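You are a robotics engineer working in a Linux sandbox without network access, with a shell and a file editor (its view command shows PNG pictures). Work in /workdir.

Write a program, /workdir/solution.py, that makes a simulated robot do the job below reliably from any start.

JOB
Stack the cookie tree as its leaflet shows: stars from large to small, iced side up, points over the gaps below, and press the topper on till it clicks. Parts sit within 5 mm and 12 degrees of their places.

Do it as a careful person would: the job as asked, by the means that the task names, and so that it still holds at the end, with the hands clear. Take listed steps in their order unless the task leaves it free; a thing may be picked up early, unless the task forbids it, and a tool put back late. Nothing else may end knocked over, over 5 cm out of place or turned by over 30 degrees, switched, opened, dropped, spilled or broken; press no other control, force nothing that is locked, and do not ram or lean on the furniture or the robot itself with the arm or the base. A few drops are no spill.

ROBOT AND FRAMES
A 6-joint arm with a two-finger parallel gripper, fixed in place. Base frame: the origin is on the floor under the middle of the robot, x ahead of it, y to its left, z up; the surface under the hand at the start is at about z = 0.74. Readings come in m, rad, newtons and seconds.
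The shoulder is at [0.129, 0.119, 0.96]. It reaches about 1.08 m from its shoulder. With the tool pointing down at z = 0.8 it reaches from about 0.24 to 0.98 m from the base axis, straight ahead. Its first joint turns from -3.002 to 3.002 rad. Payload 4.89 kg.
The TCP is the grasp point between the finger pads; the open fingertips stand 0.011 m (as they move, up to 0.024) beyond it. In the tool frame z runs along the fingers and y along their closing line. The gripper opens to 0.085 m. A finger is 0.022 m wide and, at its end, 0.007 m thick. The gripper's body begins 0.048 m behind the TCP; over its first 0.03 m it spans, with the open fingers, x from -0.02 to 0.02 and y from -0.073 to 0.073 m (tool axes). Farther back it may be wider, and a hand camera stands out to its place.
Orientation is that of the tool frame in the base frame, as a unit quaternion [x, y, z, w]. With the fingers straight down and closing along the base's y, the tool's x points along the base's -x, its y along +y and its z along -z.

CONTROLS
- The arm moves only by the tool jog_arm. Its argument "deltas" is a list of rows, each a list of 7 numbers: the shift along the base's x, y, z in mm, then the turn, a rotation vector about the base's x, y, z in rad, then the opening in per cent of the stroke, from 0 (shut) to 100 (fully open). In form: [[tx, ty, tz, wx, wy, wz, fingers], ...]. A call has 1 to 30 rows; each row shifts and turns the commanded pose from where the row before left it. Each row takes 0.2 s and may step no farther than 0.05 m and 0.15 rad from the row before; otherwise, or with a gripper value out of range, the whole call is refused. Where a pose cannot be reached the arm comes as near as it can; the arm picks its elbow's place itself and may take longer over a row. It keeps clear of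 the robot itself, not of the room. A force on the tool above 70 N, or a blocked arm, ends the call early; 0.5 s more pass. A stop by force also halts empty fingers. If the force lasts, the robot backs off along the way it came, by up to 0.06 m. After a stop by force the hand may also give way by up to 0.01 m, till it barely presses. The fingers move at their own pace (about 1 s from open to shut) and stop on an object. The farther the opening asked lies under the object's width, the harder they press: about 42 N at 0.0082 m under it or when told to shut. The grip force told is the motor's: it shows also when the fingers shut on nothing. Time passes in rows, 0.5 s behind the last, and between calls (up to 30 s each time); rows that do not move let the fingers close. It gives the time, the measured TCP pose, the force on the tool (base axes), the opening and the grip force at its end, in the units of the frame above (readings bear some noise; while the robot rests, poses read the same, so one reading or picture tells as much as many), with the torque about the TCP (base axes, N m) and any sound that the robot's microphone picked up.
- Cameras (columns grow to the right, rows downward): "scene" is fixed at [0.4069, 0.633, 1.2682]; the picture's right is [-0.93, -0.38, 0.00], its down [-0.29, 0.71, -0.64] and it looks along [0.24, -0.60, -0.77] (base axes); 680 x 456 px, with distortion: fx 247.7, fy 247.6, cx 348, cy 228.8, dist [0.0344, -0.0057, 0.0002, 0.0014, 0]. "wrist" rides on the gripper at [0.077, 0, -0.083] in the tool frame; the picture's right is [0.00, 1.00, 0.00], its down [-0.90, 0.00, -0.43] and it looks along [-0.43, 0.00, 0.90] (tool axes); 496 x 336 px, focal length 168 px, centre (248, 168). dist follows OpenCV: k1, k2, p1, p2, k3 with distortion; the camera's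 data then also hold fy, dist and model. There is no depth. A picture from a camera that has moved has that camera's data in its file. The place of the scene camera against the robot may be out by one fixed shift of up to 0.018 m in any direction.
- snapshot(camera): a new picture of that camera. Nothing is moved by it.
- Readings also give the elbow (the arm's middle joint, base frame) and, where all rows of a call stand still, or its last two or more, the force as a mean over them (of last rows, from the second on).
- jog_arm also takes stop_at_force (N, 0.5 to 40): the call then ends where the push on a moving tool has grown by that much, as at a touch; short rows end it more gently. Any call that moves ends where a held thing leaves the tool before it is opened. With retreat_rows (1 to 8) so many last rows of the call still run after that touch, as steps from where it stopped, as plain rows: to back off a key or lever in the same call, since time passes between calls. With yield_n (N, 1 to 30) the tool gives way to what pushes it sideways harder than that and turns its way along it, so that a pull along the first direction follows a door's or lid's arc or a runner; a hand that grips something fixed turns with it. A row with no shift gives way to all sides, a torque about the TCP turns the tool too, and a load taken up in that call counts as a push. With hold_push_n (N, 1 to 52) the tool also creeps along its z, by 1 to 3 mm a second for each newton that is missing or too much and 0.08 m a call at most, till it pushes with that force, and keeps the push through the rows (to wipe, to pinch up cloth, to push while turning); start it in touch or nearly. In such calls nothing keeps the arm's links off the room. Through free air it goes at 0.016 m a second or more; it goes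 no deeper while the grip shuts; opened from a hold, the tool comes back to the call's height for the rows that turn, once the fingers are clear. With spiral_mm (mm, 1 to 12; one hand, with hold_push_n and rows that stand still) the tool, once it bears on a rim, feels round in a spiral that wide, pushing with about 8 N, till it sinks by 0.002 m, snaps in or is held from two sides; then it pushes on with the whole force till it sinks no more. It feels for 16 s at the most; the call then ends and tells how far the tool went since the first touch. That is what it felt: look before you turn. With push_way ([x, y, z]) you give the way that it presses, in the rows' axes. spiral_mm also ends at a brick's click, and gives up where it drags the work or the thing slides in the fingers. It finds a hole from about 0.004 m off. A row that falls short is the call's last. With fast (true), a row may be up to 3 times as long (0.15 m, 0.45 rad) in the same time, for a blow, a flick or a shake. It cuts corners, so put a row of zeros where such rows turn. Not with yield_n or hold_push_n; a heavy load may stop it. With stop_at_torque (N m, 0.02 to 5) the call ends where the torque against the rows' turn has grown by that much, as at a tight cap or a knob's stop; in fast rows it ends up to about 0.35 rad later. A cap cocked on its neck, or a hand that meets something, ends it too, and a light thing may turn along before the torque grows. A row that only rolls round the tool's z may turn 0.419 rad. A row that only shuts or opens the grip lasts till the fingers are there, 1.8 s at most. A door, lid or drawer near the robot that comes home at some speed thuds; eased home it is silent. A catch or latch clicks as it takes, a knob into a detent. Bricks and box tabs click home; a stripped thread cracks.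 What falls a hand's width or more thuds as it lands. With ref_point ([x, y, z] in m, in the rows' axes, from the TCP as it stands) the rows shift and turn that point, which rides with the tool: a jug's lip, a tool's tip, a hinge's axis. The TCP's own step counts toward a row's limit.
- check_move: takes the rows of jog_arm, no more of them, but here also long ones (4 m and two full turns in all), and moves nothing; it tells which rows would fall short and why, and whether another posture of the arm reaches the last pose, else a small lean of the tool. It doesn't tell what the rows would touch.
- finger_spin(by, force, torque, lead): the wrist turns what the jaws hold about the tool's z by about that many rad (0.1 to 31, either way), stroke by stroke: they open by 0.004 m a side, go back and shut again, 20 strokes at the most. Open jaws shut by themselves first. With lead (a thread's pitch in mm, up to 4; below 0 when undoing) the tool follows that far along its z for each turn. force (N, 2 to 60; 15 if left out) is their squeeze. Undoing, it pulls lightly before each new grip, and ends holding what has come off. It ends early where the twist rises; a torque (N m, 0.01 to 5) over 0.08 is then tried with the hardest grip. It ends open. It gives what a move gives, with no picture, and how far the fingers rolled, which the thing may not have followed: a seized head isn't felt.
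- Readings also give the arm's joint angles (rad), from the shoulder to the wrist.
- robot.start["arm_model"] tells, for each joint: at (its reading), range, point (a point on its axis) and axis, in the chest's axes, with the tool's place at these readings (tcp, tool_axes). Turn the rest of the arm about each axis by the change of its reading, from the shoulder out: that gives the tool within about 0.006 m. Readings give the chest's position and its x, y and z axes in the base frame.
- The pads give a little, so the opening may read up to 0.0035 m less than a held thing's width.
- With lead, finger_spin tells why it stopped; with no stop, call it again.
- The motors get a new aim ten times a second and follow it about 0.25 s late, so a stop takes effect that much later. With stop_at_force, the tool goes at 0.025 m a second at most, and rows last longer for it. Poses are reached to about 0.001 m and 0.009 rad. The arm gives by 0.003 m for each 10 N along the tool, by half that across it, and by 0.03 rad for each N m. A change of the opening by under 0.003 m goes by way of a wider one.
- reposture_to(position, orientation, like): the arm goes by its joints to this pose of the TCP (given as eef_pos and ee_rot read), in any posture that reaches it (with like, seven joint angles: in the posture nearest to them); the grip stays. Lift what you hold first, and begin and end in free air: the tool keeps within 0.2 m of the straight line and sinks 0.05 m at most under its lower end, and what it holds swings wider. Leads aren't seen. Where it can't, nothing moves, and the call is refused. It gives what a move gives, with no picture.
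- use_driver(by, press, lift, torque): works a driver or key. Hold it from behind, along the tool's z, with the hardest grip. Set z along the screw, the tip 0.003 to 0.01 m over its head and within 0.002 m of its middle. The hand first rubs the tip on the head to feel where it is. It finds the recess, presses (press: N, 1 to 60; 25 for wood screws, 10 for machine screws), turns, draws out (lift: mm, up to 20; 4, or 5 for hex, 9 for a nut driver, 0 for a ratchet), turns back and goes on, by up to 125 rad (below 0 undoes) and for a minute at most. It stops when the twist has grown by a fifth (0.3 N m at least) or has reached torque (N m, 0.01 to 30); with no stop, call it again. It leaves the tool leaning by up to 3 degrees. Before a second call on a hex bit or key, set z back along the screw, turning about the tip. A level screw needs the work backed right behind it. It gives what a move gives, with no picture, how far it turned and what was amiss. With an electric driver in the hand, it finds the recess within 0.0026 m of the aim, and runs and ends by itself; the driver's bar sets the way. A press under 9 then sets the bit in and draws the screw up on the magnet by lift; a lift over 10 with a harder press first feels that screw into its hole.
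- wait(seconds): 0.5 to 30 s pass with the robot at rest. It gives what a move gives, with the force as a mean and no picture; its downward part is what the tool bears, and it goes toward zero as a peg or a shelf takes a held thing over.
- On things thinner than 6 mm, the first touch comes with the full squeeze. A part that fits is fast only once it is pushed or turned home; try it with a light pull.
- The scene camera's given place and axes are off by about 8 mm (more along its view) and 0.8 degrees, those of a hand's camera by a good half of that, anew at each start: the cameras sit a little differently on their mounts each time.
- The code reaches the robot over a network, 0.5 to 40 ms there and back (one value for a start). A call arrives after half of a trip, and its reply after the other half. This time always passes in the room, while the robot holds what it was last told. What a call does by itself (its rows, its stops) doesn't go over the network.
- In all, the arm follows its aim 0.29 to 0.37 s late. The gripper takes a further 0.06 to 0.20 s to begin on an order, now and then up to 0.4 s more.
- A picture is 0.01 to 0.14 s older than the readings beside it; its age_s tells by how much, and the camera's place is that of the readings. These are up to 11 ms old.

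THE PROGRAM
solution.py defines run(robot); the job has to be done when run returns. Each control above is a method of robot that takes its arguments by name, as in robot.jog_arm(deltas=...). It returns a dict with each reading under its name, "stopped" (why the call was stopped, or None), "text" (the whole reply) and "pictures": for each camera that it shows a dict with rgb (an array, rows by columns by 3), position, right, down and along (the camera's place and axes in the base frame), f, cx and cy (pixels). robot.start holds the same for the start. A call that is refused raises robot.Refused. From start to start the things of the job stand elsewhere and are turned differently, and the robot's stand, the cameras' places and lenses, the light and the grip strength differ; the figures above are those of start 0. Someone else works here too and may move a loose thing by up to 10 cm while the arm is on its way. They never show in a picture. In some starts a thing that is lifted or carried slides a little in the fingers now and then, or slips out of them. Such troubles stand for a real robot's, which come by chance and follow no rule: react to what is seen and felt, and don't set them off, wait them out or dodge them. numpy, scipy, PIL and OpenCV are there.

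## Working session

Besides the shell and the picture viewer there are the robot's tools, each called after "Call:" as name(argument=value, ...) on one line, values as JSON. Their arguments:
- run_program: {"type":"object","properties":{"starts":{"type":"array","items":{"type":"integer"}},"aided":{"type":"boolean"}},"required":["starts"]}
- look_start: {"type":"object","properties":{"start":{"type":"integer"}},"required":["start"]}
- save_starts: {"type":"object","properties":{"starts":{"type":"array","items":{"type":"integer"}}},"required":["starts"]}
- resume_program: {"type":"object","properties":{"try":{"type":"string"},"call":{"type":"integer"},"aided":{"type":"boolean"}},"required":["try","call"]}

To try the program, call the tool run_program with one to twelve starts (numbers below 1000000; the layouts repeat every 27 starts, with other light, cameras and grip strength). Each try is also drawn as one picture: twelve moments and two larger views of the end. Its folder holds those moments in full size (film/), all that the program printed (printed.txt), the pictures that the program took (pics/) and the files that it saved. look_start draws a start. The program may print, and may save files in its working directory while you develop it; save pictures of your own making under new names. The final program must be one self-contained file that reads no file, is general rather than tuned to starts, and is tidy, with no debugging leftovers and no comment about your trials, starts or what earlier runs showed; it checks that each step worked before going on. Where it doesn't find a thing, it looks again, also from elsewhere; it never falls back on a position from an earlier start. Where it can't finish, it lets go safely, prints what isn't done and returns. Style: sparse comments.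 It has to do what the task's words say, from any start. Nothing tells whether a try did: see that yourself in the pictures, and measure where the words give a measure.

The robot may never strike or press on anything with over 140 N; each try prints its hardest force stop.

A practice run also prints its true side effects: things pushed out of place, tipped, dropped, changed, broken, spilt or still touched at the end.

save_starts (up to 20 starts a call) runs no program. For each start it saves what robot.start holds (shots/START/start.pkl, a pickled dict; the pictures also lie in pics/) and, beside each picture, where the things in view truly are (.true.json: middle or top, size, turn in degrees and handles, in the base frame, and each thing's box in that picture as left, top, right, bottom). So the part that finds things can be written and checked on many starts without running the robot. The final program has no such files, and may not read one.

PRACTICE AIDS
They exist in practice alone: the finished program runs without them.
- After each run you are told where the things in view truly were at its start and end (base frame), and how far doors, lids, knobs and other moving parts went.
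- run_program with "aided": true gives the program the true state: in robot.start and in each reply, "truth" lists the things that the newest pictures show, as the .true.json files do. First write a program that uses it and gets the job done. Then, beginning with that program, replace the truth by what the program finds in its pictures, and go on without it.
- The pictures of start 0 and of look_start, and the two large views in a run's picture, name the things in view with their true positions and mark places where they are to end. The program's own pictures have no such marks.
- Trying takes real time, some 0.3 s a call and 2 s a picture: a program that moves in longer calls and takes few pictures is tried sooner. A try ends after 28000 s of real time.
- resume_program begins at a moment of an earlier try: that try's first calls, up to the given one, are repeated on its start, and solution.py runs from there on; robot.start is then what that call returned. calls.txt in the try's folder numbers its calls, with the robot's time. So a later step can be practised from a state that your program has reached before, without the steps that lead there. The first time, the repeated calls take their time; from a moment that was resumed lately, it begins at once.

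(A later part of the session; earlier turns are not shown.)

Call:
run_program(starts=[72,73,74,75,76,77,78,79,80,81,82,83], aided=true)

```text
start 72: the program ran to its end; ended at 883 s after 490 calls; force stops 0; side effects: none; picture: runs/037_start72/film.png
truly, at the start (base frame, m): tree stand middle [0.6, 0.04, 0.849], turned -90.0 degrees; fondant ring middle [0.42, 0.157, 0.745], turned 142.0 degrees; star cookie middle [0.747, 0.385, 0.754], turned 57.0 degrees; fondant ring middle [0.628, 0.299, 0.753], turned -58.0 degrees; star cookie middle [0.745, -0.353, 0.752], turned 115.0 degrees; fondant ring middle [0.486, 0.176, 0.751], turned 1.0 degrees; star cookie middle [0.749, -0.097, 0.754], turned -104.0 degrees; fondant ring middle [0.727, 0.016, 0.745], turned 128.0 degrees; star cookie middle [0.687, 0.199, 0.754], turned 107.0 degrees; fondant ring middle [0.646, -0.122, 0.753], turned 81.0 degrees; star cookie middle [0.432, -0.309, 0.746], turned 148.0 degrees; fondant ring middle [0.738, -0.223, 0.753], turned 79.0 degrees; star cookie middle [0.437, 0.082, 0.746], turned -85.0 degrees; fondant ring middle [0.584, -0.131, 0.753], turned 101.0 degrees; star cookie middle [0.618, 0.423, 0.754], turned -34.0 degrees; fondant ring middle [0.435, -0.054, 0.745], turned 150.0 degrees
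truly, at the end (base frame, m): tree stand middle [0.6, 0.04, 0.849], turned -90.0 degrees; star cookie middle [0.601, 0.039, 0.779], turned 30.0 degrees; star cookie middle [0.601, 0.041, 0.802], turned 180.0 degrees; star cookie middle [0.6, 0.04, 0.824], turned -90.0 degrees; fondant ring middle [0.6, 0.041, 0.927], turned 56.0 degrees; star cookie middle [0.6, 0.039, 0.847], turned 120.0 degrees; star cookie middle [0.601, 0.041, 0.87], turned -150.0 degrees; star cookie middle [0.601, 0.041, 0.893], turned -120.0 degrees; star cookie middle [0.6, 0.041, 0.916], turned -90.0 degrees; star cookie middle [0.601, 0.04, 0.939], turned 60.0 degrees; sugar topper middle [0.6, 0.04, 0.97], turned 90.0 degrees
[490 883s] END 17 cpu 68

start 73: the program ran to its end; ended at 824 s after 436 calls; force stops 0; side effects: none; picture: runs/037_start73/film.png
truly, at the start (base frame, m): tree stand middle [0.731, 0.203, 0.849], turned -87.0 degrees; fondant ring middle [0.935, 0.433, 0.753], turned -10.0 degrees; star cookie middle [0.896, 0.253, 0.75], turned -99.0 degrees; fondant ring middle [0.751, 0.611, 0.745], turned -127.0 degrees; star cookie middle [0.832, -0.187, 0.754], turned 49.0 degrees; fondant ring middle [0.581, 0.552, 0.745], turned -57.0 degrees; star cookie middle [0.79, 0.007, 0.754], turned -87.0 degrees; fondant ring middle [0.519, 0.278, 0.745], turned -115.0 degrees; star cookie middle [0.528, 0.461, 0.746], turned 100.0 degrees; fondant ring middle [0.939, 0.121, 0.745], turned -117.0 degrees; star cookie middle [0.59, -0.021, 0.754], turned -19.0 degrees; fondant ring middle [0.592, 0.231, 0.745], turned 80.0 degrees; star cookie middle [0.81, 0.438, 0.754], turned 2.0 degrees; fondant ring middle [0.566, -0.15, 0.751], turned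 -175.0 degrees; star cookie middle [0.932, 0.513, 0.754], turned -140.0 degrees; fondant ring middle [0.647, -0.15, 0.753], turned -34.0 degrees
truly, at the end (base frame, m): tree stand middle [0.731, 0.203, 0.849], turned -87.0 degrees; star cookie middle [0.732, 0.203, 0.779], turned -150.0 degrees; star cookie middle [0.731, 0.203, 0.802], turned 120.0 degrees; star cookie middle [0.732, 0.203, 0.824], turned -90.0 degrees; star cookie middle [0.732, 0.203, 0.847], turned 60.0 degrees; star cookie middle [0.731, 0.203, 0.87], turned -30.0 degrees; star cookie middle [0.731, 0.203, 0.893], turned 0.0 degrees; star cookie middle [0.731, 0.203, 0.916], turned -150.0 degrees; star cookie middle [0.731, 0.204, 0.939], turned -60.0 degrees; sugar topper middle [0.731, 0.203, 0.97], turned 90.0 degrees
[436 824s] END 17 cpu 63

start 74: the program ran to its end; ended at 915 s after 476 calls; force stops 0; side effects: none; picture: runs/037_start74/film.png
truly, at the start (base frame, m): tree stand middle [0.569, 0.182, 0.849], turned -93.0 degrees; fondant ring middle [0.58, 0.448, 0.753], turned 82.0 degrees; star cookie middle [0.793, 0.574, 0.754], turned -118.0 degrees; fondant ring middle [0.59, 0.335, 0.753], turned 132.0 degrees; star cookie middle [0.409, -0.023, 0.746], turned -99.0 degrees; fondant ring middle [0.455, 0.441, 0.745], turned -127.0 degrees; star cookie middle [0.657, 0.008, 0.754], turned 158.0 degrees; fondant ring middle [0.738, 0.217, 0.745], turned -19.0 degrees; star cookie middle [0.724, 0.409, 0.754], turned -133.0 degrees; fondant ring middle [0.685, 0.255, 0.745], turned 153.0 degrees; star cookie middle [0.817, -0.132, 0.751], turned 140.0 degrees; fondant ring middle [0.541, -0.081, 0.753], turned 69.0 degrees; star cookie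 middle [0.66, 0.645, 0.746], turned 158.0 degrees; fondant ring middle [0.734, 0.124, 0.745], turned -106.0 degrees; star cookie middle [0.403, 0.515, 0.746], turned 75.0 degrees; fondant ring middle [0.599, -0.132, 0.753], turned -158.0 degrees
truly, at the end (base frame, m): tree stand middle [0.489, 0.219, 0.849], turned -91.0 degrees; star cookie middle [0.49, 0.219, 0.779], turned -149.0 degrees; fondant ring middle [0.488, 0.219, 0.927], turned 39.0 degrees; star cookie middle [0.488, 0.219, 0.802], turned -120.0 degrees; star cookie middle [0.489, 0.219, 0.824], turned 150.0 degrees; star cookie middle [0.488, 0.219, 0.847], turned 180.0 degrees; star cookie middle [0.488, 0.219, 0.87], turned 150.0 degrees; star cookie middle [0.488, 0.219, 0.893], turned 119.0 degrees; star cookie middle [0.489, 0.219, 0.916], turned 30.0 degrees; star cookie middle [0.488, 0.219, 0.939], turned 60.0 degrees; sugar topper middle [0.489, 0.219, 0.97], turned -90.0 degrees
Trying again: the stand was moved.
[476 916s] END 17 cpu 66

start 75: the program ran to its end; ended at 980 s after 513 calls; force stops 0; side effects: none; picture: runs/037_start75/film.png
truly, at the start (base frame, m): tree stand middle [0.68, 0.1, 0.849], turned -86.0 degrees; fondant ring middle [0.835, 0.375, 0.753], turned 94.0 degrees; star cookie middle [0.938, 0.421, 0.751], turned -7.0 degrees; fondant ring middle [0.469, 0.322, 0.745], turned -171.0 degrees; star cookie middle [0.933, -0.277, 0.751], turned -172.0 degrees; fondant ring middle [0.871, 0.17, 0.745], turned 62.0 degrees; star cookie middle [0.817, -0.063, 0.754], turned 58.0 degrees; fondant ring middle [0.607, 0.245, 0.75], turned 110.0 degrees; star cookie middle [0.843, 0.283, 0.754], turned -11.0 degrees; fondant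 ring middle [0.548, -0.041, 0.745], turned -63.0 degrees; star cookie middle [0.725, -0.24, 0.754], turned 9.0 degrees; fondant ring middle [0.826, 0.078, 0.745], turned 30.0 degrees; star cookie middle [0.738, 0.256, 0.754], turned -150.0 degrees; fondant ring middle [0.637, -0.275, 0.753], turned 57.0 degrees; star cookie middle [0.745, 0.38, 0.754], turned -85.0 degrees; fondant ring middle [0.544, -0.165, 0.745], turned 115.0 degrees
truly, at the end (base frame, m): tree stand middle [0.68, 0.1, 0.849], turned -86.0 degrees; star cookie middle [0.679, 0.1, 0.779], turned -30.0 degrees; star cookie middle [0.681, 0.1, 0.802], turned -120.0 degrees; star cookie middle [0.679, 0.1, 0.824], turned 90.0 degrees; star cookie middle [0.68, 0.1, 0.847], turned 60.0 degrees; star cookie middle [0.68, 0.1, 0.87], turned 30.0 degrees; star cookie middle [0.68, 0.099, 0.893], turned 180.0 degrees; star cookie middle [0.68, 0.1, 0.916], turned -90.0 degrees; star cookie middle [0.679, 0.1, 0.939], turned 180.0 degrees; sugar topper middle [0.68, 0.1, 0.97], turned 90.0 degrees
Trying again: stopped in row 4: the held thing left the tool.
Trying again: the ring is not where it was.
[513 980s] END 17 cpu 81

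start 76: the program ran to its end; ended at 903 s after 475 calls; force stops 0; side effects: none; picture: runs/037_start76/film.png
truly, at the start (base frame, m): tree stand middle [0.681, 0.047, 0.849], turned -84.0 degrees; fondant ring middle [0.868, 0.49, 0.745], turned 84.0 degrees; star cookie middle [0.869, 0.347, 0.754], turned 134.0 degrees; fondant ring middle [0.816, 0.086, 0.745], turned 152.0 degrees; star cookie middle [0.912, -0.265, 0.754], turned 149.0 degrees; fondant ring middle [0.598, 0.194, 0.75], turned 155.0 degrees; star cookie middle [0.866, -0.037, 0.75], turned 83.0 degrees; fondant ring middle [0.552, 0.371, 0.745], turned 144.0 degrees; star cookie middle [0.835, 0.21, 0.754], turned -14.0 degrees; fondant ring middle [0.78, -0.105, 0.753], turned 39.0 degrees; star cookie middle [0.675, -0.294, 0.754], turned -27.0 degrees; fondant ring middle [0.78, -0.419, 0.745], turned -89.0 degrees; star cookie middle [0.529, -0.054, 0.746], turned 113.0 degrees; fondant ring middle [0.664, -0.158, 0.753], turned -20.0 degrees; star cookie middle [0.715, 0.254, 0.754], turned -48.0 degrees; fondant ring middle [0.609, -0.135, 0.75], turned 84.0 degrees
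truly, at the end (base frame, m): tree stand middle [0.681, 0.047, 0.849], turned -84.0 degrees; star cookie middle [0.681, 0.047, 0.779], turned 150.0 degrees; fondant ring middle [0.682, 0.047, 0.927], turned 68.0 degrees; star cookie middle [0.681, 0.046, 0.802], turned 179.0 degrees; star cookie middle [0.681, 0.047, 0.824], turned 30.0 degrees; star cookie middle [0.681, 0.046, 0.847], turned -1.0 degrees; star cookie middle [0.682, 0.047, 0.87], turned 30.0 degrees; star cookie middle [0.682, 0.047, 0.893], turned 120.0 degrees; star cookie middle [0.681, 0.047, 0.916], turned -91.0 degrees; star cookie middle [0.682, 0.047, 0.939], turned -60.0 degrees; sugar topper middle [0.681, 0.047, 0.97], turned 90.0 degrees
Trying again: the fingers met something on the way down.
Trying again: the 64 mm star is not where it was.
[475 903s] END 17 cpu 73

start 77: the program ran to its end; ended at 1085 s after 544 calls; force stops 0; side effects: none; picture: runs/037_start77/film.png
truly, at the start (base frame, m): tree stand middle [0.7, 0.24, 0.849], turned -90.0 degrees; fondant ring middle [0.717, 0.485, 0.753], turned -54.0 degrees; star cookie middle [0.859, 0.629, 0.753], turned 122.0 degrees; fondant ring middle [0.538, 0.478, 0.745], turned 45.0 degrees; star cookie middle [0.847, -0.11, 0.754], turned 94.0 degrees; fondant ring middle [0.897, 0.369, 0.753], turned 163.0 degrees; star cookie middle [0.711, -0.171, 0.751], turned -173.0 degrees; fondant ring middle [0.799, 0.392, 0.753], turned -16.0 degrees; star cookie middle [0.509, 0.278, 0.746], turned -147.0 degrees; fondant ring middle [0.672, 0.137, 0.75], turned -12.0 degrees; star cookie middle [0.469, 0.016, 0.746], turned 154.0 degrees; fondant ring middle [0.58, 0.122, 0.745], turned -147.0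 degrees; star cookie middle [0.808, 0.487, 0.754], turned 97.0 degrees; fondant ring middle [0.813, 0.202, 0.745], turned 98.0 degrees; star cookie middle [0.665, 0.594, 0.754], turned -15.0 degrees; fondant ring middle [0.631, -0.006, 0.753], turned -1.0 degrees
truly, at the end (base frame, m): tree stand middle [0.7, 0.24, 0.849], turned -90.0 degrees; star cookie middle [0.701, 0.239, 0.779], turned 91.0 degrees; star cookie middle [0.701, 0.24, 0.802], turned 120.0 degrees; star cookie middle [0.701, 0.239, 0.824], turned -150.0 degrees; star cookie middle [0.7, 0.239, 0.847], turned -179.0 degrees; star cookie middle [0.701, 0.239, 0.87], turned 150.0 degrees; star cookie middle [0.701, 0.239, 0.893], turned 121.0 degrees; star cookie middle [0.7, 0.239, 0.916], turned -30.0 degrees; star cookie middle [0.7, 0.239, 0.939], turned 180.0 degrees; sugar topper middle [0.7, 0.24, 0.97], turned -90.0 degrees
Trying again: the 84 mm star did not reach its seat.
[544 1084s] END 17 cpu 87

start 78: the program ran to its end; ended at 925 s after 489 calls; force stops 0; side effects: none; picture: runs/037_start78/film.png
truly, at the start (base frame, m): tree stand middle [0.713, 0.183, 0.849], turned -90.0 degrees; fondant ring middle [0.662, 0.31, 0.753], turned 15.0 degrees; star cookie middle [0.792, 0.548, 0.754], turned 24.0 degrees; fondant ring middle [0.599, 0.554, 0.751], turned 57.0 degrees; star cookie middle [0.832, -0.184, 0.754], turned -75.0 degrees; fondant ring middle [0.832, 0.239, 0.745], turned -50.0 degrees; star cookie middle [0.846, 0.04, 0.754], turned 100.0 degrees; fondant ring middle [0.595, 0.118, 0.745], turned -29.0 degrees; star cookie middle [0.779, 0.37, 0.754], turned 168.0 degrees; fondant ring middle [0.692, -0.246, 0.745], turned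 -86.0 degrees; star cookie middle [0.717, -0.139, 0.754], turned 11.0 degrees; fondant ring middle [0.566, 0.247, 0.745], turned 60.0 degrees; star cookie middle [0.65, 0.397, 0.754], turned -173.0 degrees; fondant ring middle [0.6, -0.108, 0.753], turned -154.0 degrees; star cookie middle [0.492, 0.275, 0.746], turned 41.0 degrees; fondant ring middle [0.677, 0.031, 0.753], turned -79.0 degrees
truly, at the end (base frame, m): tree stand middle [0.713, 0.183, 0.849], turned -90.0 degrees; star cookie middle [0.714, 0.183, 0.779], turned -29.0 degrees; star cookie middle [0.713, 0.183, 0.802], turned -60.0 degrees; star cookie middle [0.713, 0.183, 0.824], turned 150.0 degrees; star cookie middle [0.713, 0.183, 0.847], turned 180.0 degrees; star cookie middle [0.713, 0.183, 0.87], turned 30.0 degrees; star cookie middle [0.713, 0.183, 0.893], turned 180.0 degrees; star cookie middle [0.714, 0.183, 0.916], turned 30.0 degrees; star cookie middle [0.713, 0.183, 0.939], turned 0.0 degrees; sugar topper middle [0.713, 0.183, 0.97], turned 90.0 degrees; pastry board middle [0.745, -0.053, 0.744], turned -88.0 degrees
Trying again: the fingers missed the 94 mm star.
Trying again: the 94 mm star is not where it was.
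[489 925s] END 17 cpu 71

start 79: the program ran to its end; ended at 1074 s after 563 calls; force stops 0; side effects: none; picture: runs/037_start79/film.png
truly, at the start (base frame, m): tree stand middle [0.796, 0.099, 0.849], turned -87.0 degrees; fondant ring middle [0.838, 0.464, 0.753], turned 86.0 degrees; star cookie middle [0.995, 0.464, 0.754], turned -62.0 degrees; fondant ring middle [0.625, 0.034, 0.745], turned 127.0 degrees; star cookie middle [0.957, -0.3, 0.753], turned -100.0 degrees; fondant ring middle [0.887, 0.463, 0.753], turned 155.0 degrees; star cookie middle [0.952, -0.114, 0.754], turned -40.0 degrees; fondant ring middle [0.776, 0.271, 0.753], turned -161.0 degrees; star cookie middle [0.954, 0.056, 0.746], turned -77.0 degrees; fondant ring middle [0.67, 0.21, 0.745], turned 96.0 degrees; star cookie middle [0.825, -0.24, 0.754], turned 9.0 degrees; fondant ring middle [0.574, -0.222, 0.745], turned 120.0 degrees; star cookie middle [0.71, 0.435, 0.754], turned -42.0 degrees; fondant ring middle [0.614, -0.112, 0.745], turned 5.0 degrees; star cookie middle [0.529, 0.184, 0.746], turned -41.0 degrees; fondant ring middle [0.606, -0.296, 0.745], turned 98.0 degrees
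truly, at the end (base frame, m): tree stand middle [0.865, 0.162, 0.849], turned -87.0 degrees; star cookie middle [0.863, 0.163, 0.779], turned -90.0 degrees; star cookie middle [0.866, 0.163, 0.802], turned -60.0 degrees; star cookie middle [0.865, 0.163, 0.824], turned -30.0 degrees; fondant ring middle [0.865, 0.163, 0.904], turned -149.0 degrees; star cookie middle [0.865, 0.163, 0.847], turned -120.0 degrees; star cookie middle [0.865, 0.163, 0.87], turned 30.0 degrees; star cookie middle [0.864, 0.163, 0.893], turned -60.0 degrees; star cookie middle [0.865, 0.163, 0.916], turned -90.0 degrees; fondant ring middle [0.865, 0.163, 0.927], turned 126.0 degrees; star cookie middle [0.865, 0.163, 0.939], turned 120.0 degrees; sugar topper middle [0.865, 0.162, 0.97], turned 90.0 degrees; pastry board middle [0.858, 0.383, 0.744], turned -91.0 degrees
Trying again: the stand was moved.
Trying again: stopped in row 2: the held thing left the tool.
Trying again: stopped in row 15: the held thing left the tool.
Trying again: stopped in row 4: the held thing left the tool.
[563 1074s] END 17 cpu 85

start 80: the program ran to its end; ended at 848 s after 445 calls; force stops 0; side effects: none; picture: runs/037_start80/film.png
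truly, at the start (base frame, m): tree stand middle [0.751, 0.171, 0.849], turned -90.0 degrees; fondant ring middle [0.606, 0.623, 0.745], turned -82.0 degrees; star cookie middle [0.979, 0.48, 0.752], turned 167.0 degrees; fondant ring middle [0.662, 0.292, 0.751], turned 173.0 degrees; star cookie middle [0.96, -0.141, 0.753], turned -177.0 degrees; fondant ring middle [0.927, 0.163, 0.745], turned -162.0 degrees; star cookie middle [0.88, 0.015, 0.754], turned -37.0 degrees; fondant ring middle [0.694, 0.449, 0.753], turned -6.0 degrees; star cookie middle [0.82, 0.523, 0.754], turned 94.0 degrees; fondant ring middle [0.564, 0.02, 0.745], turned -11.0 degrees; star cookie middle [0.724, -0.187, 0.754], turned 95.0 degrees; fondant ring middle [0.651, -0.188, 0.751], turned -131.0 degrees; star cookie middle [0.764, 0.378, 0.754], turned -36.0 degrees; fondant ring middle [0.677, -0.006, 0.753], turned -70.0 degrees; star cookie middle [0.572, 0.381, 0.746], turned 5.0 degrees; fondant ring middle [0.55, -0.039, 0.745], turned 99.0 degrees
truly, at the end (base frame, m): tree stand middle [0.751, 0.171, 0.849], turned -90.0 degrees; star cookie middle [0.751, 0.172, 0.779], turned 150.0 degrees; star cookie middle [0.752, 0.172, 0.802], turned -119.0 degrees; star cookie middle [0.752, 0.171, 0.824], turned -30.0 degrees; star cookie middle [0.752, 0.171, 0.847], turned 60.0 degrees; star cookie middle [0.751, 0.171, 0.87], turned 151.0 degrees; star cookie middle [0.751, 0.171, 0.893], turned -60.0 degrees; fondant ring middle [0.752, 0.171, 0.927], turned -37.0 degrees; star cookie middle [0.751, 0.17, 0.916], turned -30.0 degrees; star cookie middle [0.752, 0.171, 0.939], turned -60.0 degrees; sugar topper middle [0.751, 0.171, 0.97], turned -90.0 degrees
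[445 848s] END 17 cpu 68

start 81: the program ran to its end; ended at 843 s after 467 calls; force stops 0; side effects: none; picture: runs/037_start81/film.png
truly, at the start (base frame, m): tree stand middle [0.688, 0.242, 0.849], turned 73.0 degrees; fondant ring middle [0.538, 0.403, 0.745], turned -68.0 degrees; star cookie middle [0.89, 0.529, 0.754], turned -176.0 degrees; fondant ring middle [0.82, 0.215, 0.745], turned -80.0 degrees; star cookie middle [0.915, -0.162, 0.754], turned -141.0 degrees; fondant ring middle [0.664, 0.678, 0.745], turned -15.0 degrees; star cookie middle [0.892, 0.108, 0.752], turned -18.0 degrees; fondant ring middle [0.664, 0.618, 0.753], turned 112.0 degrees; star cookie middle [0.884, 0.412, 0.754], turned -14.0 degrees; fondant ring middle [0.586, 0.44, 0.745], turned 71.0 degrees; star cookie middle [0.784, -0.124, 0.754], turned 8.0 degrees; fondant ring middle [0.767, -0.046, 0.753], turned 57.0 degrees; star cookie middle [0.563, 0.529, 0.746], turned 22.0 degrees; fondant ring middle [0.612, -0.05, 0.745], turned 66.0 degrees; star cookie middle [0.731, 0.685, 0.746], turned 17.0 degrees; fondant ring middle [0.587, -0.14, 0.745], turned 144.0 degrees
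truly, at the end (base frame, m): tree stand middle [0.688, 0.242, 0.849], turned 73.0 degrees; star cookie middle [0.689, 0.242, 0.779], turned -150.0 degrees; star cookie middle [0.689, 0.242, 0.802], turned -120.0 degrees; star cookie middle [0.688, 0.241, 0.824], turned -30.0 degrees; star cookie middle [0.688, 0.241, 0.847], turned -60.0 degrees; star cookie middle [0.687, 0.242, 0.87], turned 30.0 degrees; star cookie middle [0.688, 0.243, 0.893], turned 0.0 degrees; star cookie middle [0.688, 0.242, 0.916], turned -30.0 degrees; star cookie middle [0.688, 0.242, 0.939], turned -60.0 degrees; sugar topper middle [0.688, 0.242, 0.97], turned 90.0 degrees
[467 843s] END 17 cpu 64

start 82: the program ran to its end; ended at 1069 s after 557 calls; force stops 0; side effects: none; picture: runs/037_start82/film.png
truly, at the start (base frame, m): tree stand middle [0.784, 0.033, 0.849], turned -87.0 degrees; fondant ring middle [0.723, 0.186, 0.753], turned 32.0 degrees; star cookie middle [0.782, 0.441, 0.753], turned -155.0 degrees; fondant ring middle [0.912, 0.308, 0.753], turned -141.0 degrees; star cookie middle [1.032, -0.283, 0.751], turned 108.0 degrees; fondant ring middle [0.888, 0.406, 0.753], turned 17.0 degrees; star cookie middle [0.948, -0.112, 0.754], turned 17.0 degrees; fondant ring middle [0.622, 0.287, 0.75], turned -21.0 degrees; star cookie middle [0.944, 0.068, 0.746], turned 127.0 degrees; fondant ring middle [0.56, -0.193, 0.745], turned 154.0 degrees; star cookie middle [0.844, -0.278, 0.754], turned 43.0 degrees; fondant ring middle [0.66, -0.067, 0.745], turned 10.0 degrees; star cookie middle [0.857, 0.193, 0.754], turned -48.0 degrees; fondant ring middle [0.701, -0.226, 0.752], turned -83.0 degrees; star cookie middle [0.74,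 0.295, 0.754], turned 89.0 degrees; fondant ring middle [0.728, -0.377, 0.745], turned 115.0 degrees
truly, at the end (base frame, m): tree stand middle [0.784, 0.033, 0.849], turned -87.0 degrees; star cookie middle [0.785, 0.033, 0.779], turned 150.0 degrees; star cookie middle [0.784, 0.033, 0.802], turned -180.0 degrees; star cookie middle [0.785, 0.033, 0.824], turned -30.0 degrees; star cookie middle [0.784, 0.032, 0.847], turned -180.0 degrees; star cookie middle [0.784, 0.032, 0.87], turned 90.0 degrees; star cookie middle [0.784, 0.032, 0.893], turned -60.0 degrees; star cookie middle [0.784, 0.033, 0.916], turned 90.0 degrees; star cookie middle [0.784, 0.032, 0.939], turned -180.0 degrees; sugar topper middle [0.784, 0.033, 0.97], turned -90.0 degrees
Trying again: the 114 mm star is not where it was.
Trying again: stopped in row 9: the held thing left the tool.
Trying again: stopped in row 9: the held thing left the tool.
[557 1069s] END 17 cpu 89

start 83: the program ran to its end; ended at 815 s after 439 calls; force stops 0; side effects: none; picture: runs/037_start83/film.png
truly, at the start (base frame, m): tree stand middle [0.65, 0.19, 0.849], turned -90.0 degrees; fondant ring middle [0.47, 0.44, 0.745], turned 173.0 degrees; star cookie middle [0.76, 0.527, 0.754], turned -136.0 degrees; fondant ring middle [0.417, 0.32, 0.745], turned 160.0 degrees; star cookie middle [0.78, -0.188, 0.754], turned 93.0 degrees; fondant ring middle [0.516, 0.088, 0.745], turned 36.0 degrees; star cookie middle [0.815, -0.034, 0.754], turned -92.0 degrees; fondant ring middle [0.849, 0.14, 0.745], turned 106.0 degrees; star cookie middle [0.81, 0.262, 0.75], turned 34.0 degrees; fondant ring middle [0.519, -0.164, 0.745], turned 100.0 degrees; star cookie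 middle [0.678, -0.017, 0.754], turned -121.0 degrees; fondant ring middle [0.445, 0.253, 0.745], turned -90.0 degrees; star cookie middle [0.611, 0.41, 0.754], turned -17.0 degrees; fondant ring middle [0.695, -0.248, 0.745], turned -98.0 degrees; star cookie middle [0.498, 0.592, 0.746], turned 20.0 degrees; fondant ring middle [0.667, -0.1, 0.753], turned 79.0 degrees
truly, at the end (base frame, m): tree stand middle [0.65, 0.19, 0.849], turned -90.0 degrees; star cookie middle [0.65, 0.19, 0.779], turned -150.0 degrees; star cookie middle [0.651, 0.19, 0.802], turned 120.0 degrees; star cookie middle [0.65, 0.19, 0.824], turned -90.0 degrees; star cookie middle [0.65, 0.189, 0.847], turned 119.0 degrees; star cookie middle [0.65, 0.189, 0.87], turned -90.0 degrees; star cookie middle [0.65, 0.189, 0.893], turned -60.0 degrees; star cookie middle [0.651, 0.19, 0.916], turned -30.0 degrees; star cookie middle [0.65, 0.19, 0.939], turned -1.0 degrees; sugar topper middle [0.65, 0.19, 0.97], turned 90.0 degrees
[439 815s] END 17 cpu 63
```

```bash
cd /workdir; cp -r src src_v7; for s in 76 77 78; do echo == $s; grep -B9 -A6 -m1 "^Trying" runs/037_start$s/log.txt | cut -c1-190; done; grep -l tilted runs/037_*/log.txt
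```

```text
== 76
[292 584s]   stand 1 q0.60 [-1.1  0.4]
[292 584s]   load q0.77 up 0.1 hinge 0.0 yaw -0.0
[298 597s]   let go at r(0.681,0.046,0.8762 l0 q0.00) F [-0.2, -1.0, 3.8] ang [  0. -27.   0.]
[301 600s]   inspect True 1 r(0.681,0.047,0.8763 l0 q0.79) q0.79 dyaw 0.9 dz 0.3
[301 600s] ADD 11 64 mm star
[308 612s]   take 64s(0.529,-0.054,0.7400 l0 q0.70) TRUE d[ 0.  0. -0.] tilt 0 size 64
   [309] ['stopped in row 5: touch'] F[-1.0, 0.0, 2.0] w0.0726 z0.7703
   [315] ['stopped in row 3: touch'] F[0.2, -1.5, 2.4] w0.0731 z0.7691
   [316] ['stopped in row 2: touch'] F[-0.8, 0.4, 4.7] w0.0723 z0.7695
Trying again: the fingers met something on the way down.
[317 623s] ADD 11 64 mm star
Trying again: the 64 mm star is not where it was.
[322 630s] ADD 11 64 mm star
[328 642s]   take 64s(0.497,-0.017,0.7400 l0 q0.70) TRUE d[ 0.  1. -0.] tilt 0 size 64
[334 650s]   fetched True style 20 58 1 ang [ -7. -20.  -1.] w 0.0573 off [0.1 0.  0. ]
[336 654s]   stand 1 q0.69 [1.3 0.5]
== 77
   [213] ['stopped in row 3: touch'] F[-0.6, 0.6, -3.5] w0.0749 z0.9224
   [214] ['stopped in row 3: touch'] F[-1.4, 0.3, -4.0] w0.0749 z0.9205
   [215] ['stopped in row 4: touch'] F[-0.9, 0.0, -4.3] w0.0749 z0.9187
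   [216] ['stopped in row 3: touch'] F[0.1, -0.2, -4.7] w0.0749 z0.9169
   [217] ['stopped in row 3: touch'] F[-0.1, 0.9, -4.2] w0.0749 z0.9150
   [218] ['stopped in row 3: touch'] F[-1.3, -0.1, -4.2] w0.0749 z0.9130
   [219] ['stopped in row 3: touch'] F[-2.2, -0.7, -4.2] w0.0749 z0.9120
   [220] ['stopped in row 4: touch'] F[1.0, -0.3, -4.6] w0.0749 z0.9096
   [221] ['stopped in row 3: touch'] F[-1.4, -0.3, -3.8] w0.0749 z0.9071
Trying again: the 84 mm star did not reach its seat.
[239 480s] survey 9 r(0.814,0.201,0.7406 l6 q1.03) r(0.898,0.367,0.7484 l8 q1.01) r(0.800,0.389,0.7503 l16 q1.01) r(0.717,0.485,0.7488 l8 q1.01) 54s(0.665,0.593,0.7475 l1 q0.81) 64s(0.808,0.
   [242] ['stopped in row 3: touch'] F[0.5, 0.3, 0.2] w0.0749 z0.7617
   [243] ['stopped in row 2: touch'] F[0.5, -0.4, 0.6] w0.0749 z0.7616
[243 497s]   let go at 84s(0.512,0.364,0.7443 l0 q0.00) F [0.5, -0.4, 0.6] ang [ 44. -46.   0.]
[245 500s]   aside 84s(0.512,0.364,0.7400 l0 q0.00)
[245 500s] ADD 7 84 mm star
== 78
[125 260s] ADD 4 ring
[132 278s]   take r(0.677,0.032,0.7480 l0 q0.86) TRUE d[0. 1. 1.] tilt 0 size 24
[140 288s]   fetched True style 43 24 1 ang [  3. -43.  -0.] w 0.0239 off [-0.7  0.   0.5]
[142 293s]   stand 1 q0.64 [-0.9 -0.2]
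[142 293s]   load q0.56 up 0.3 hinge -0.0 yaw -0.0
[150 311s]   let go at r(0.714,0.183,0.8081 l0 q0.00) F [-0.4, 0.0, 1.7] ang [ 15. -43.  -0.]
[153 314s]   inspect True 1 r(0.713,0.183,0.8079 l0 q0.65) q0.65 dyaw -4.0 dz 0.9
[153 314s] ADD 5 94 mm star
[160 329s]   take 94s(0.846,0.040,0.7480 l0 q0.83) TRUE d[ 0. -0. -0.] tilt 0 size 94
Trying again: the fingers missed the 94 mm star.
[169 343s] ADD 5 94 mm star
Trying again: the 94 mm star is not where it was.
[174 350s] ADD 5 94 mm star
[180 363s]   take 94s(0.816,-0.019,0.7480 l0 q0.86) TRUE d[0. 1. 0.] tilt 0 size 94
[188 374s]   fetched True style 20 51 1 ang [-54. -20.  -0.] w 0.0505 off [0.8 0.  0.3]
[190 379s]   stand 1 q0.67 [ 1.8 -0. ]
```

```bash
cd /workdir; grep -B32 -A14 -m1 "^Trying" runs/037_start77/log.txt | cut -c1-170; grep -n "" runs/037_start77/log.txt | sed -n '/245 500s/,+22p' | cut -c1-170 | tail -20; cat src/c_arm.py
```

```text
[147 318s]   take 94s(0.711,-0.171,0.7447 l6 q0.78) TRUE d[ 0. -1. -0.] tilt 6 size 94
[153 327s]   fetched True style 20 51 1 ang [-25. -17.   6.] w 0.0509 off [-0.   0.  -0.4]
[155 331s]   stand 1 q0.58 [0.2 0.1]
[155 331s]   load q0.44 up 0.4 hinge -2.2 yaw -0.1
[160 340s]   load q0.48 up 0.2 hinge -0.9 yaw -0.2
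[162 347s]   let go at 94s(0.700,0.238,0.8177 l1 q0.00) F [-0.1, -1.0, -0.3] ang [ -0. -22.   0.]
[165 350s]   inspect True 1 94s(0.700,0.238,0.8185 l0 q0.55) q0.55 dyaw 0.1 dz 0.5
[165 350s] ADD 6 ring
[172 367s]   take r(0.581,0.121,0.7398 l3 q0.94) TRUE d[ 0. -1.  0.] tilt 0 size 24
[176 375s]   fetched True style 43 24 1 ang [  9. -46.  -2.] w 0.0224 off [-0.2  0.   0.2]
[178 380s]   stand 1 q0.52 [0.  0.3]
[178 380s]   load q0.48 up 0.9 hinge -0.0 yaw -0.0
[183 394s]   let go at r(0.701,0.239,0.8317 l0 q0.00) F [0.7, 0.1, 4.2] ang [ 15. -43.   0.]
[186 398s]   inspect True 1 r(0.700,0.238,0.8303 l1 q0.68) q0.68 dyaw -2.2 dz 0.3
[186 398s] ADD 7 84 mm star
[192 410s]   take 84s(0.509,0.278,0.7400 l0 q0.68) TRUE d[-0. -0. -0.] tilt 0 size 84
[200 420s]   fetched True style 34 75 1 ang [ 33. -34.  -0.] w 0.0749 off [-0.1  0.  -0.6]
[202 425s]   stand 1 q0.52 [-1.3  0.2]
[202 425s]   load q0.41 up 0.3 hinge -2.9 yaw 0.4
[208 434s]   load q0.40 up 1.1 hinge -8.9 yaw 0.2
   [210] ['stopped in row 5: touch'] F[1.0, 0.5, -2.4] w0.0749 z0.9461
   [211] ['stopped in row 7: touch'] F[-0.8, -0.2, -4.0] w0.0749 z0.9266
   [212] ['stopped in row 3: touch'] F[-1.8, 0.6, -3.7] w0.0749 z0.9246
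   [213] ['stopped in row 3: touch'] F[-0.6, 0.6, -3.5] w0.0749 z0.9224
   [214] ['stopped in row 3: touch'] F[-1.4, 0.3, -4.0] w0.0749 z0.9205
   [215] ['stopped in row 4: touch'] F[-0.9, 0.0, -4.3] w0.0749 z0.9187
   [216] ['stopped in row 3: touch'] F[0.1, -0.2, -4.7] w0.0749 z0.9169
   [217] ['stopped in row 3: touch'] F[-0.1, 0.9, -4.2] w0.0749 z0.9150
   [218] ['stopped in row 3: touch'] F[-1.3, -0.1, -4.2] w0.0749 z0.9130
   [219] ['stopped in row 3: touch'] F[-2.2, -0.7, -4.2] w0.0749 z0.9120
   [220] ['stopped in row 4: touch'] F[1.0, -0.3, -4.6] w0.0749 z0.9096
   [221] ['stopped in row 3: touch'] F[-1.4, -0.3, -3.8] w0.0749 z0.9071
Trying again: the 84 mm star did not reach its seat.
[239 480s] survey 9 r(0.814,0.201,0.7406 l6 q1.03) r(0.898,0.367,0.7484 l8 q1.01) r(0.800,0.389,0.7503 l16 q1.01) r(0.717,0.485,0.7488 l8 q1.01) 54s(0.665,0.593,0.7475 l1
   [242] ['stopped in row 3: touch'] F[0.5, 0.3, 0.2] w0.0749 z0.7617
   [243] ['stopped in row 2: touch'] F[0.5, -0.4, 0.6] w0.0749 z0.7616
[243 497s]   let go at 84s(0.512,0.364,0.7443 l0 q0.00) F [0.5, -0.4, 0.6] ang [ 44. -46.   0.]
[245 500s]   aside 84s(0.512,0.364,0.7400 l0 q0.00)
[245 500s] ADD 7 84 mm star
[250 511s]   take 84s(0.512,0.364,0.7400 l0 q0.71) TRUE d[ 0. -0. -0.] tilt 0 size 84
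[255 519s]   fetched True style 34 75 1 ang [ 45. -34.  -0.] w 0.0748 off [-0.2  0.   0.3]
[257 523s]   stand 1 q0.47 [-1.1  0.2]
[259 527s]   stand 2 q0.57 [-0.6  0.2]
[261 531s]   load q0.39 up 0.1 hinge -2.8 yaw 0.6
[266 540s]   load q0.36 up 0.4 hinge -0.0 yaw 0.1
[268 546s]   let go at 84s(0.699,0.239,0.8413 l0 q0.00) F [-0.4, -0.6, 2.2] ang [ -0. -37.   0.]
[271 549s]   inspect True 1 84s(0.700,0.238,0.8410 l2 q0.46) q0.46 dyaw 1.6 dz 0.0
83:[255 519s]   fetched True style 34 75 1 ang [ 45. -34.  -0.] w 0.0748 off [-0.2  0.   0.3]
84:[257 523s]   stand 1 q0.47 [-1.1  0.2]
85:[259 527s]   stand 2 q0.57 [-0.6  0.2]
86:[261 531s]   load q0.39 up 0.1 hinge -2.8 yaw 0.6
87:[266 540s]   load q0.36 up 0.4 hinge -0.0 yaw 0.1
88:[268 546s]   let go at 84s(0.699,0.239,0.8413 l0 q0.00) F [-0.4, -0.6, 2.2] ang [ -0. -37.   0.]
89:[271 549s]   inspect True 1 84s(0.700,0.238,0.8410 l2 q0.46) q0.46 dyaw 1.6 dz 0.0
90:[271 549s] ADD 8 ring
91:[281 580s]   take r(0.813,0.202,0.7401 l3 q0.99) TRUE d[ 0. -1.  1.] tilt 0 size 24
92:[286 589s]   fetched False style 0 24 1 ang [-41.   3.   1.] w 0.0239 off [-0.   0.   0.2]
93:[290 602s]   let go at r(0.636,0.068,0.7488 l0 q0.00) F [-0.5, 0.3, 1.4] ang [-0. -0. -0.]
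94:[292 606s]   aside r(0.636,0.068,0.7480 l0 q0.00)
95:[292 606s] ADD 8 ring
96:[299 621s]   take r(0.635,0.067,0.7480 l0 q1.09) TRUE d[-0. -1.  1.] tilt 0 size 24
97:[305 630s]   fetched True style 27 24 1 ang [ 10. -27.  -0.] w 0.0239 off [0.5 0.  0.7]
98:[307 634s]   stand 1 q0.64 [0.7 0.1]
99:[309 638s]   stand 2 q0.70 [ 0.5 -0.1]
100:[311 642s]   load q0.48 up -1.1 hinge 0.0 yaw 0.0
101:[315 654s]   let go at r(0.700,0.238,0.8528 l0 q0.00) F [0.2, -0.6, -0.4] ang [ 15. -27.  -0.]
102:[318 658s]   inspect True 1 r(0.700,0.238,0.8533 l0 q0.88) q0.88 dyaw -1.3 dz 0.3


# ---------------------------------------------------------------- motion

class Arm:
    """Moves the tool by absolute poses: target is where it is told to be, tool where it is."""

    def __init__(self, robot):
        self.robot = robot
        self.read(robot.start)
        self.target, self.opening = self.tool, STROKE
        self.clicked = False

    def read(self, reply):
        self.reply, self.width = reply, reply["width"]
        self.tool = pose(reply["eef_pos"], Rotation.from_quat(reply["ee_rot"]).as_matrix())

    def send(self, poses, **options):
        """Go through these poses; tells if a touch that was asked for ended the move."""
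        for first in range(0, len(poses), 30):
            rows = []
            for step in poses[first:first + 30]:
                turn = Rotation.from_matrix(step[:3, :3] @ self.target[:3, :3].T).as_rotvec()
                shift = 1000 * (step[:3, 3] - self.target[:3, 3])
                rows.append([float(v) for v in (*shift, *turn, min(100, 100 * self.opening / STROKE))])
                self.target = step
            self.read(self.robot.jog_arm(deltas=rows, **options))
            self.clicked |= any(sound in str(self.reply.get("heard")) for sound in ("snap", "click"))
            stopped, short = self.reply["stopped"], "out of reach" in self.reply["text"]
            miss = np.linalg.norm(difference(self.target, self.tool) * [1, 1, 1, 0.1, 0.1, 0.1])
            if stopped or short or {"yield_n", "hold_push_n"} & set(options):
                self.target = self.tool
            if stopped and "as was asked" not in stopped:
                raise Setback(stopped.split(";")[0])
            if stopped:
                return True
            if short and miss > 0.008:
                raise Setback("the arm fell short")
        return False

    def follow(self, way, step=0.045):
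        ends = [self.target] + list(way)
        self.send([p for a, b in zip(ends, ends[1:]) for p in (*line(a, b, step, ease=True), b)])

    def move_by(self, shift):
        self.follow([shifted(self.target, shift)], 0.02)

    def lower(self, depth, step, force, **options):
        """Go down by this much; tells if something bars the way. A touch counts once it repeats."""
        bottom, touch = self.target[2, 3] - depth, np.inf
        for _ in range(12):
            way = line(self.target, shifted(self.target, (bottom - self.target[2, 3]) * UP), step)
            if self.send(way[:30], stop_at_force=force, **options):
                if self.tool[2, 3] > touch - 0.0004:
                    break
                touch = self.tool[2, 3]
            elif len(way) <= 30:
                return False
        return True

    def grip(self, opening):
        self.opening = float(np.clip(opening, 0, STROKE))
        self.send([self.target])

    def holding(self):
        self.send([self.target])
        return self.width > self.opening + 0.001 and self.reply["finger_force"] > 2

    def settle(self, goal):
        """The joints stick a little: nudge until the readings agree with the goal."""
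        for _ in range(4):
            error = goal[:3, 3] - self.tool[:3, 3]
            if np.linalg.norm(error) < 0.0006:
                break
            self.send([shifted(self.target, 0.7 * error)])
```

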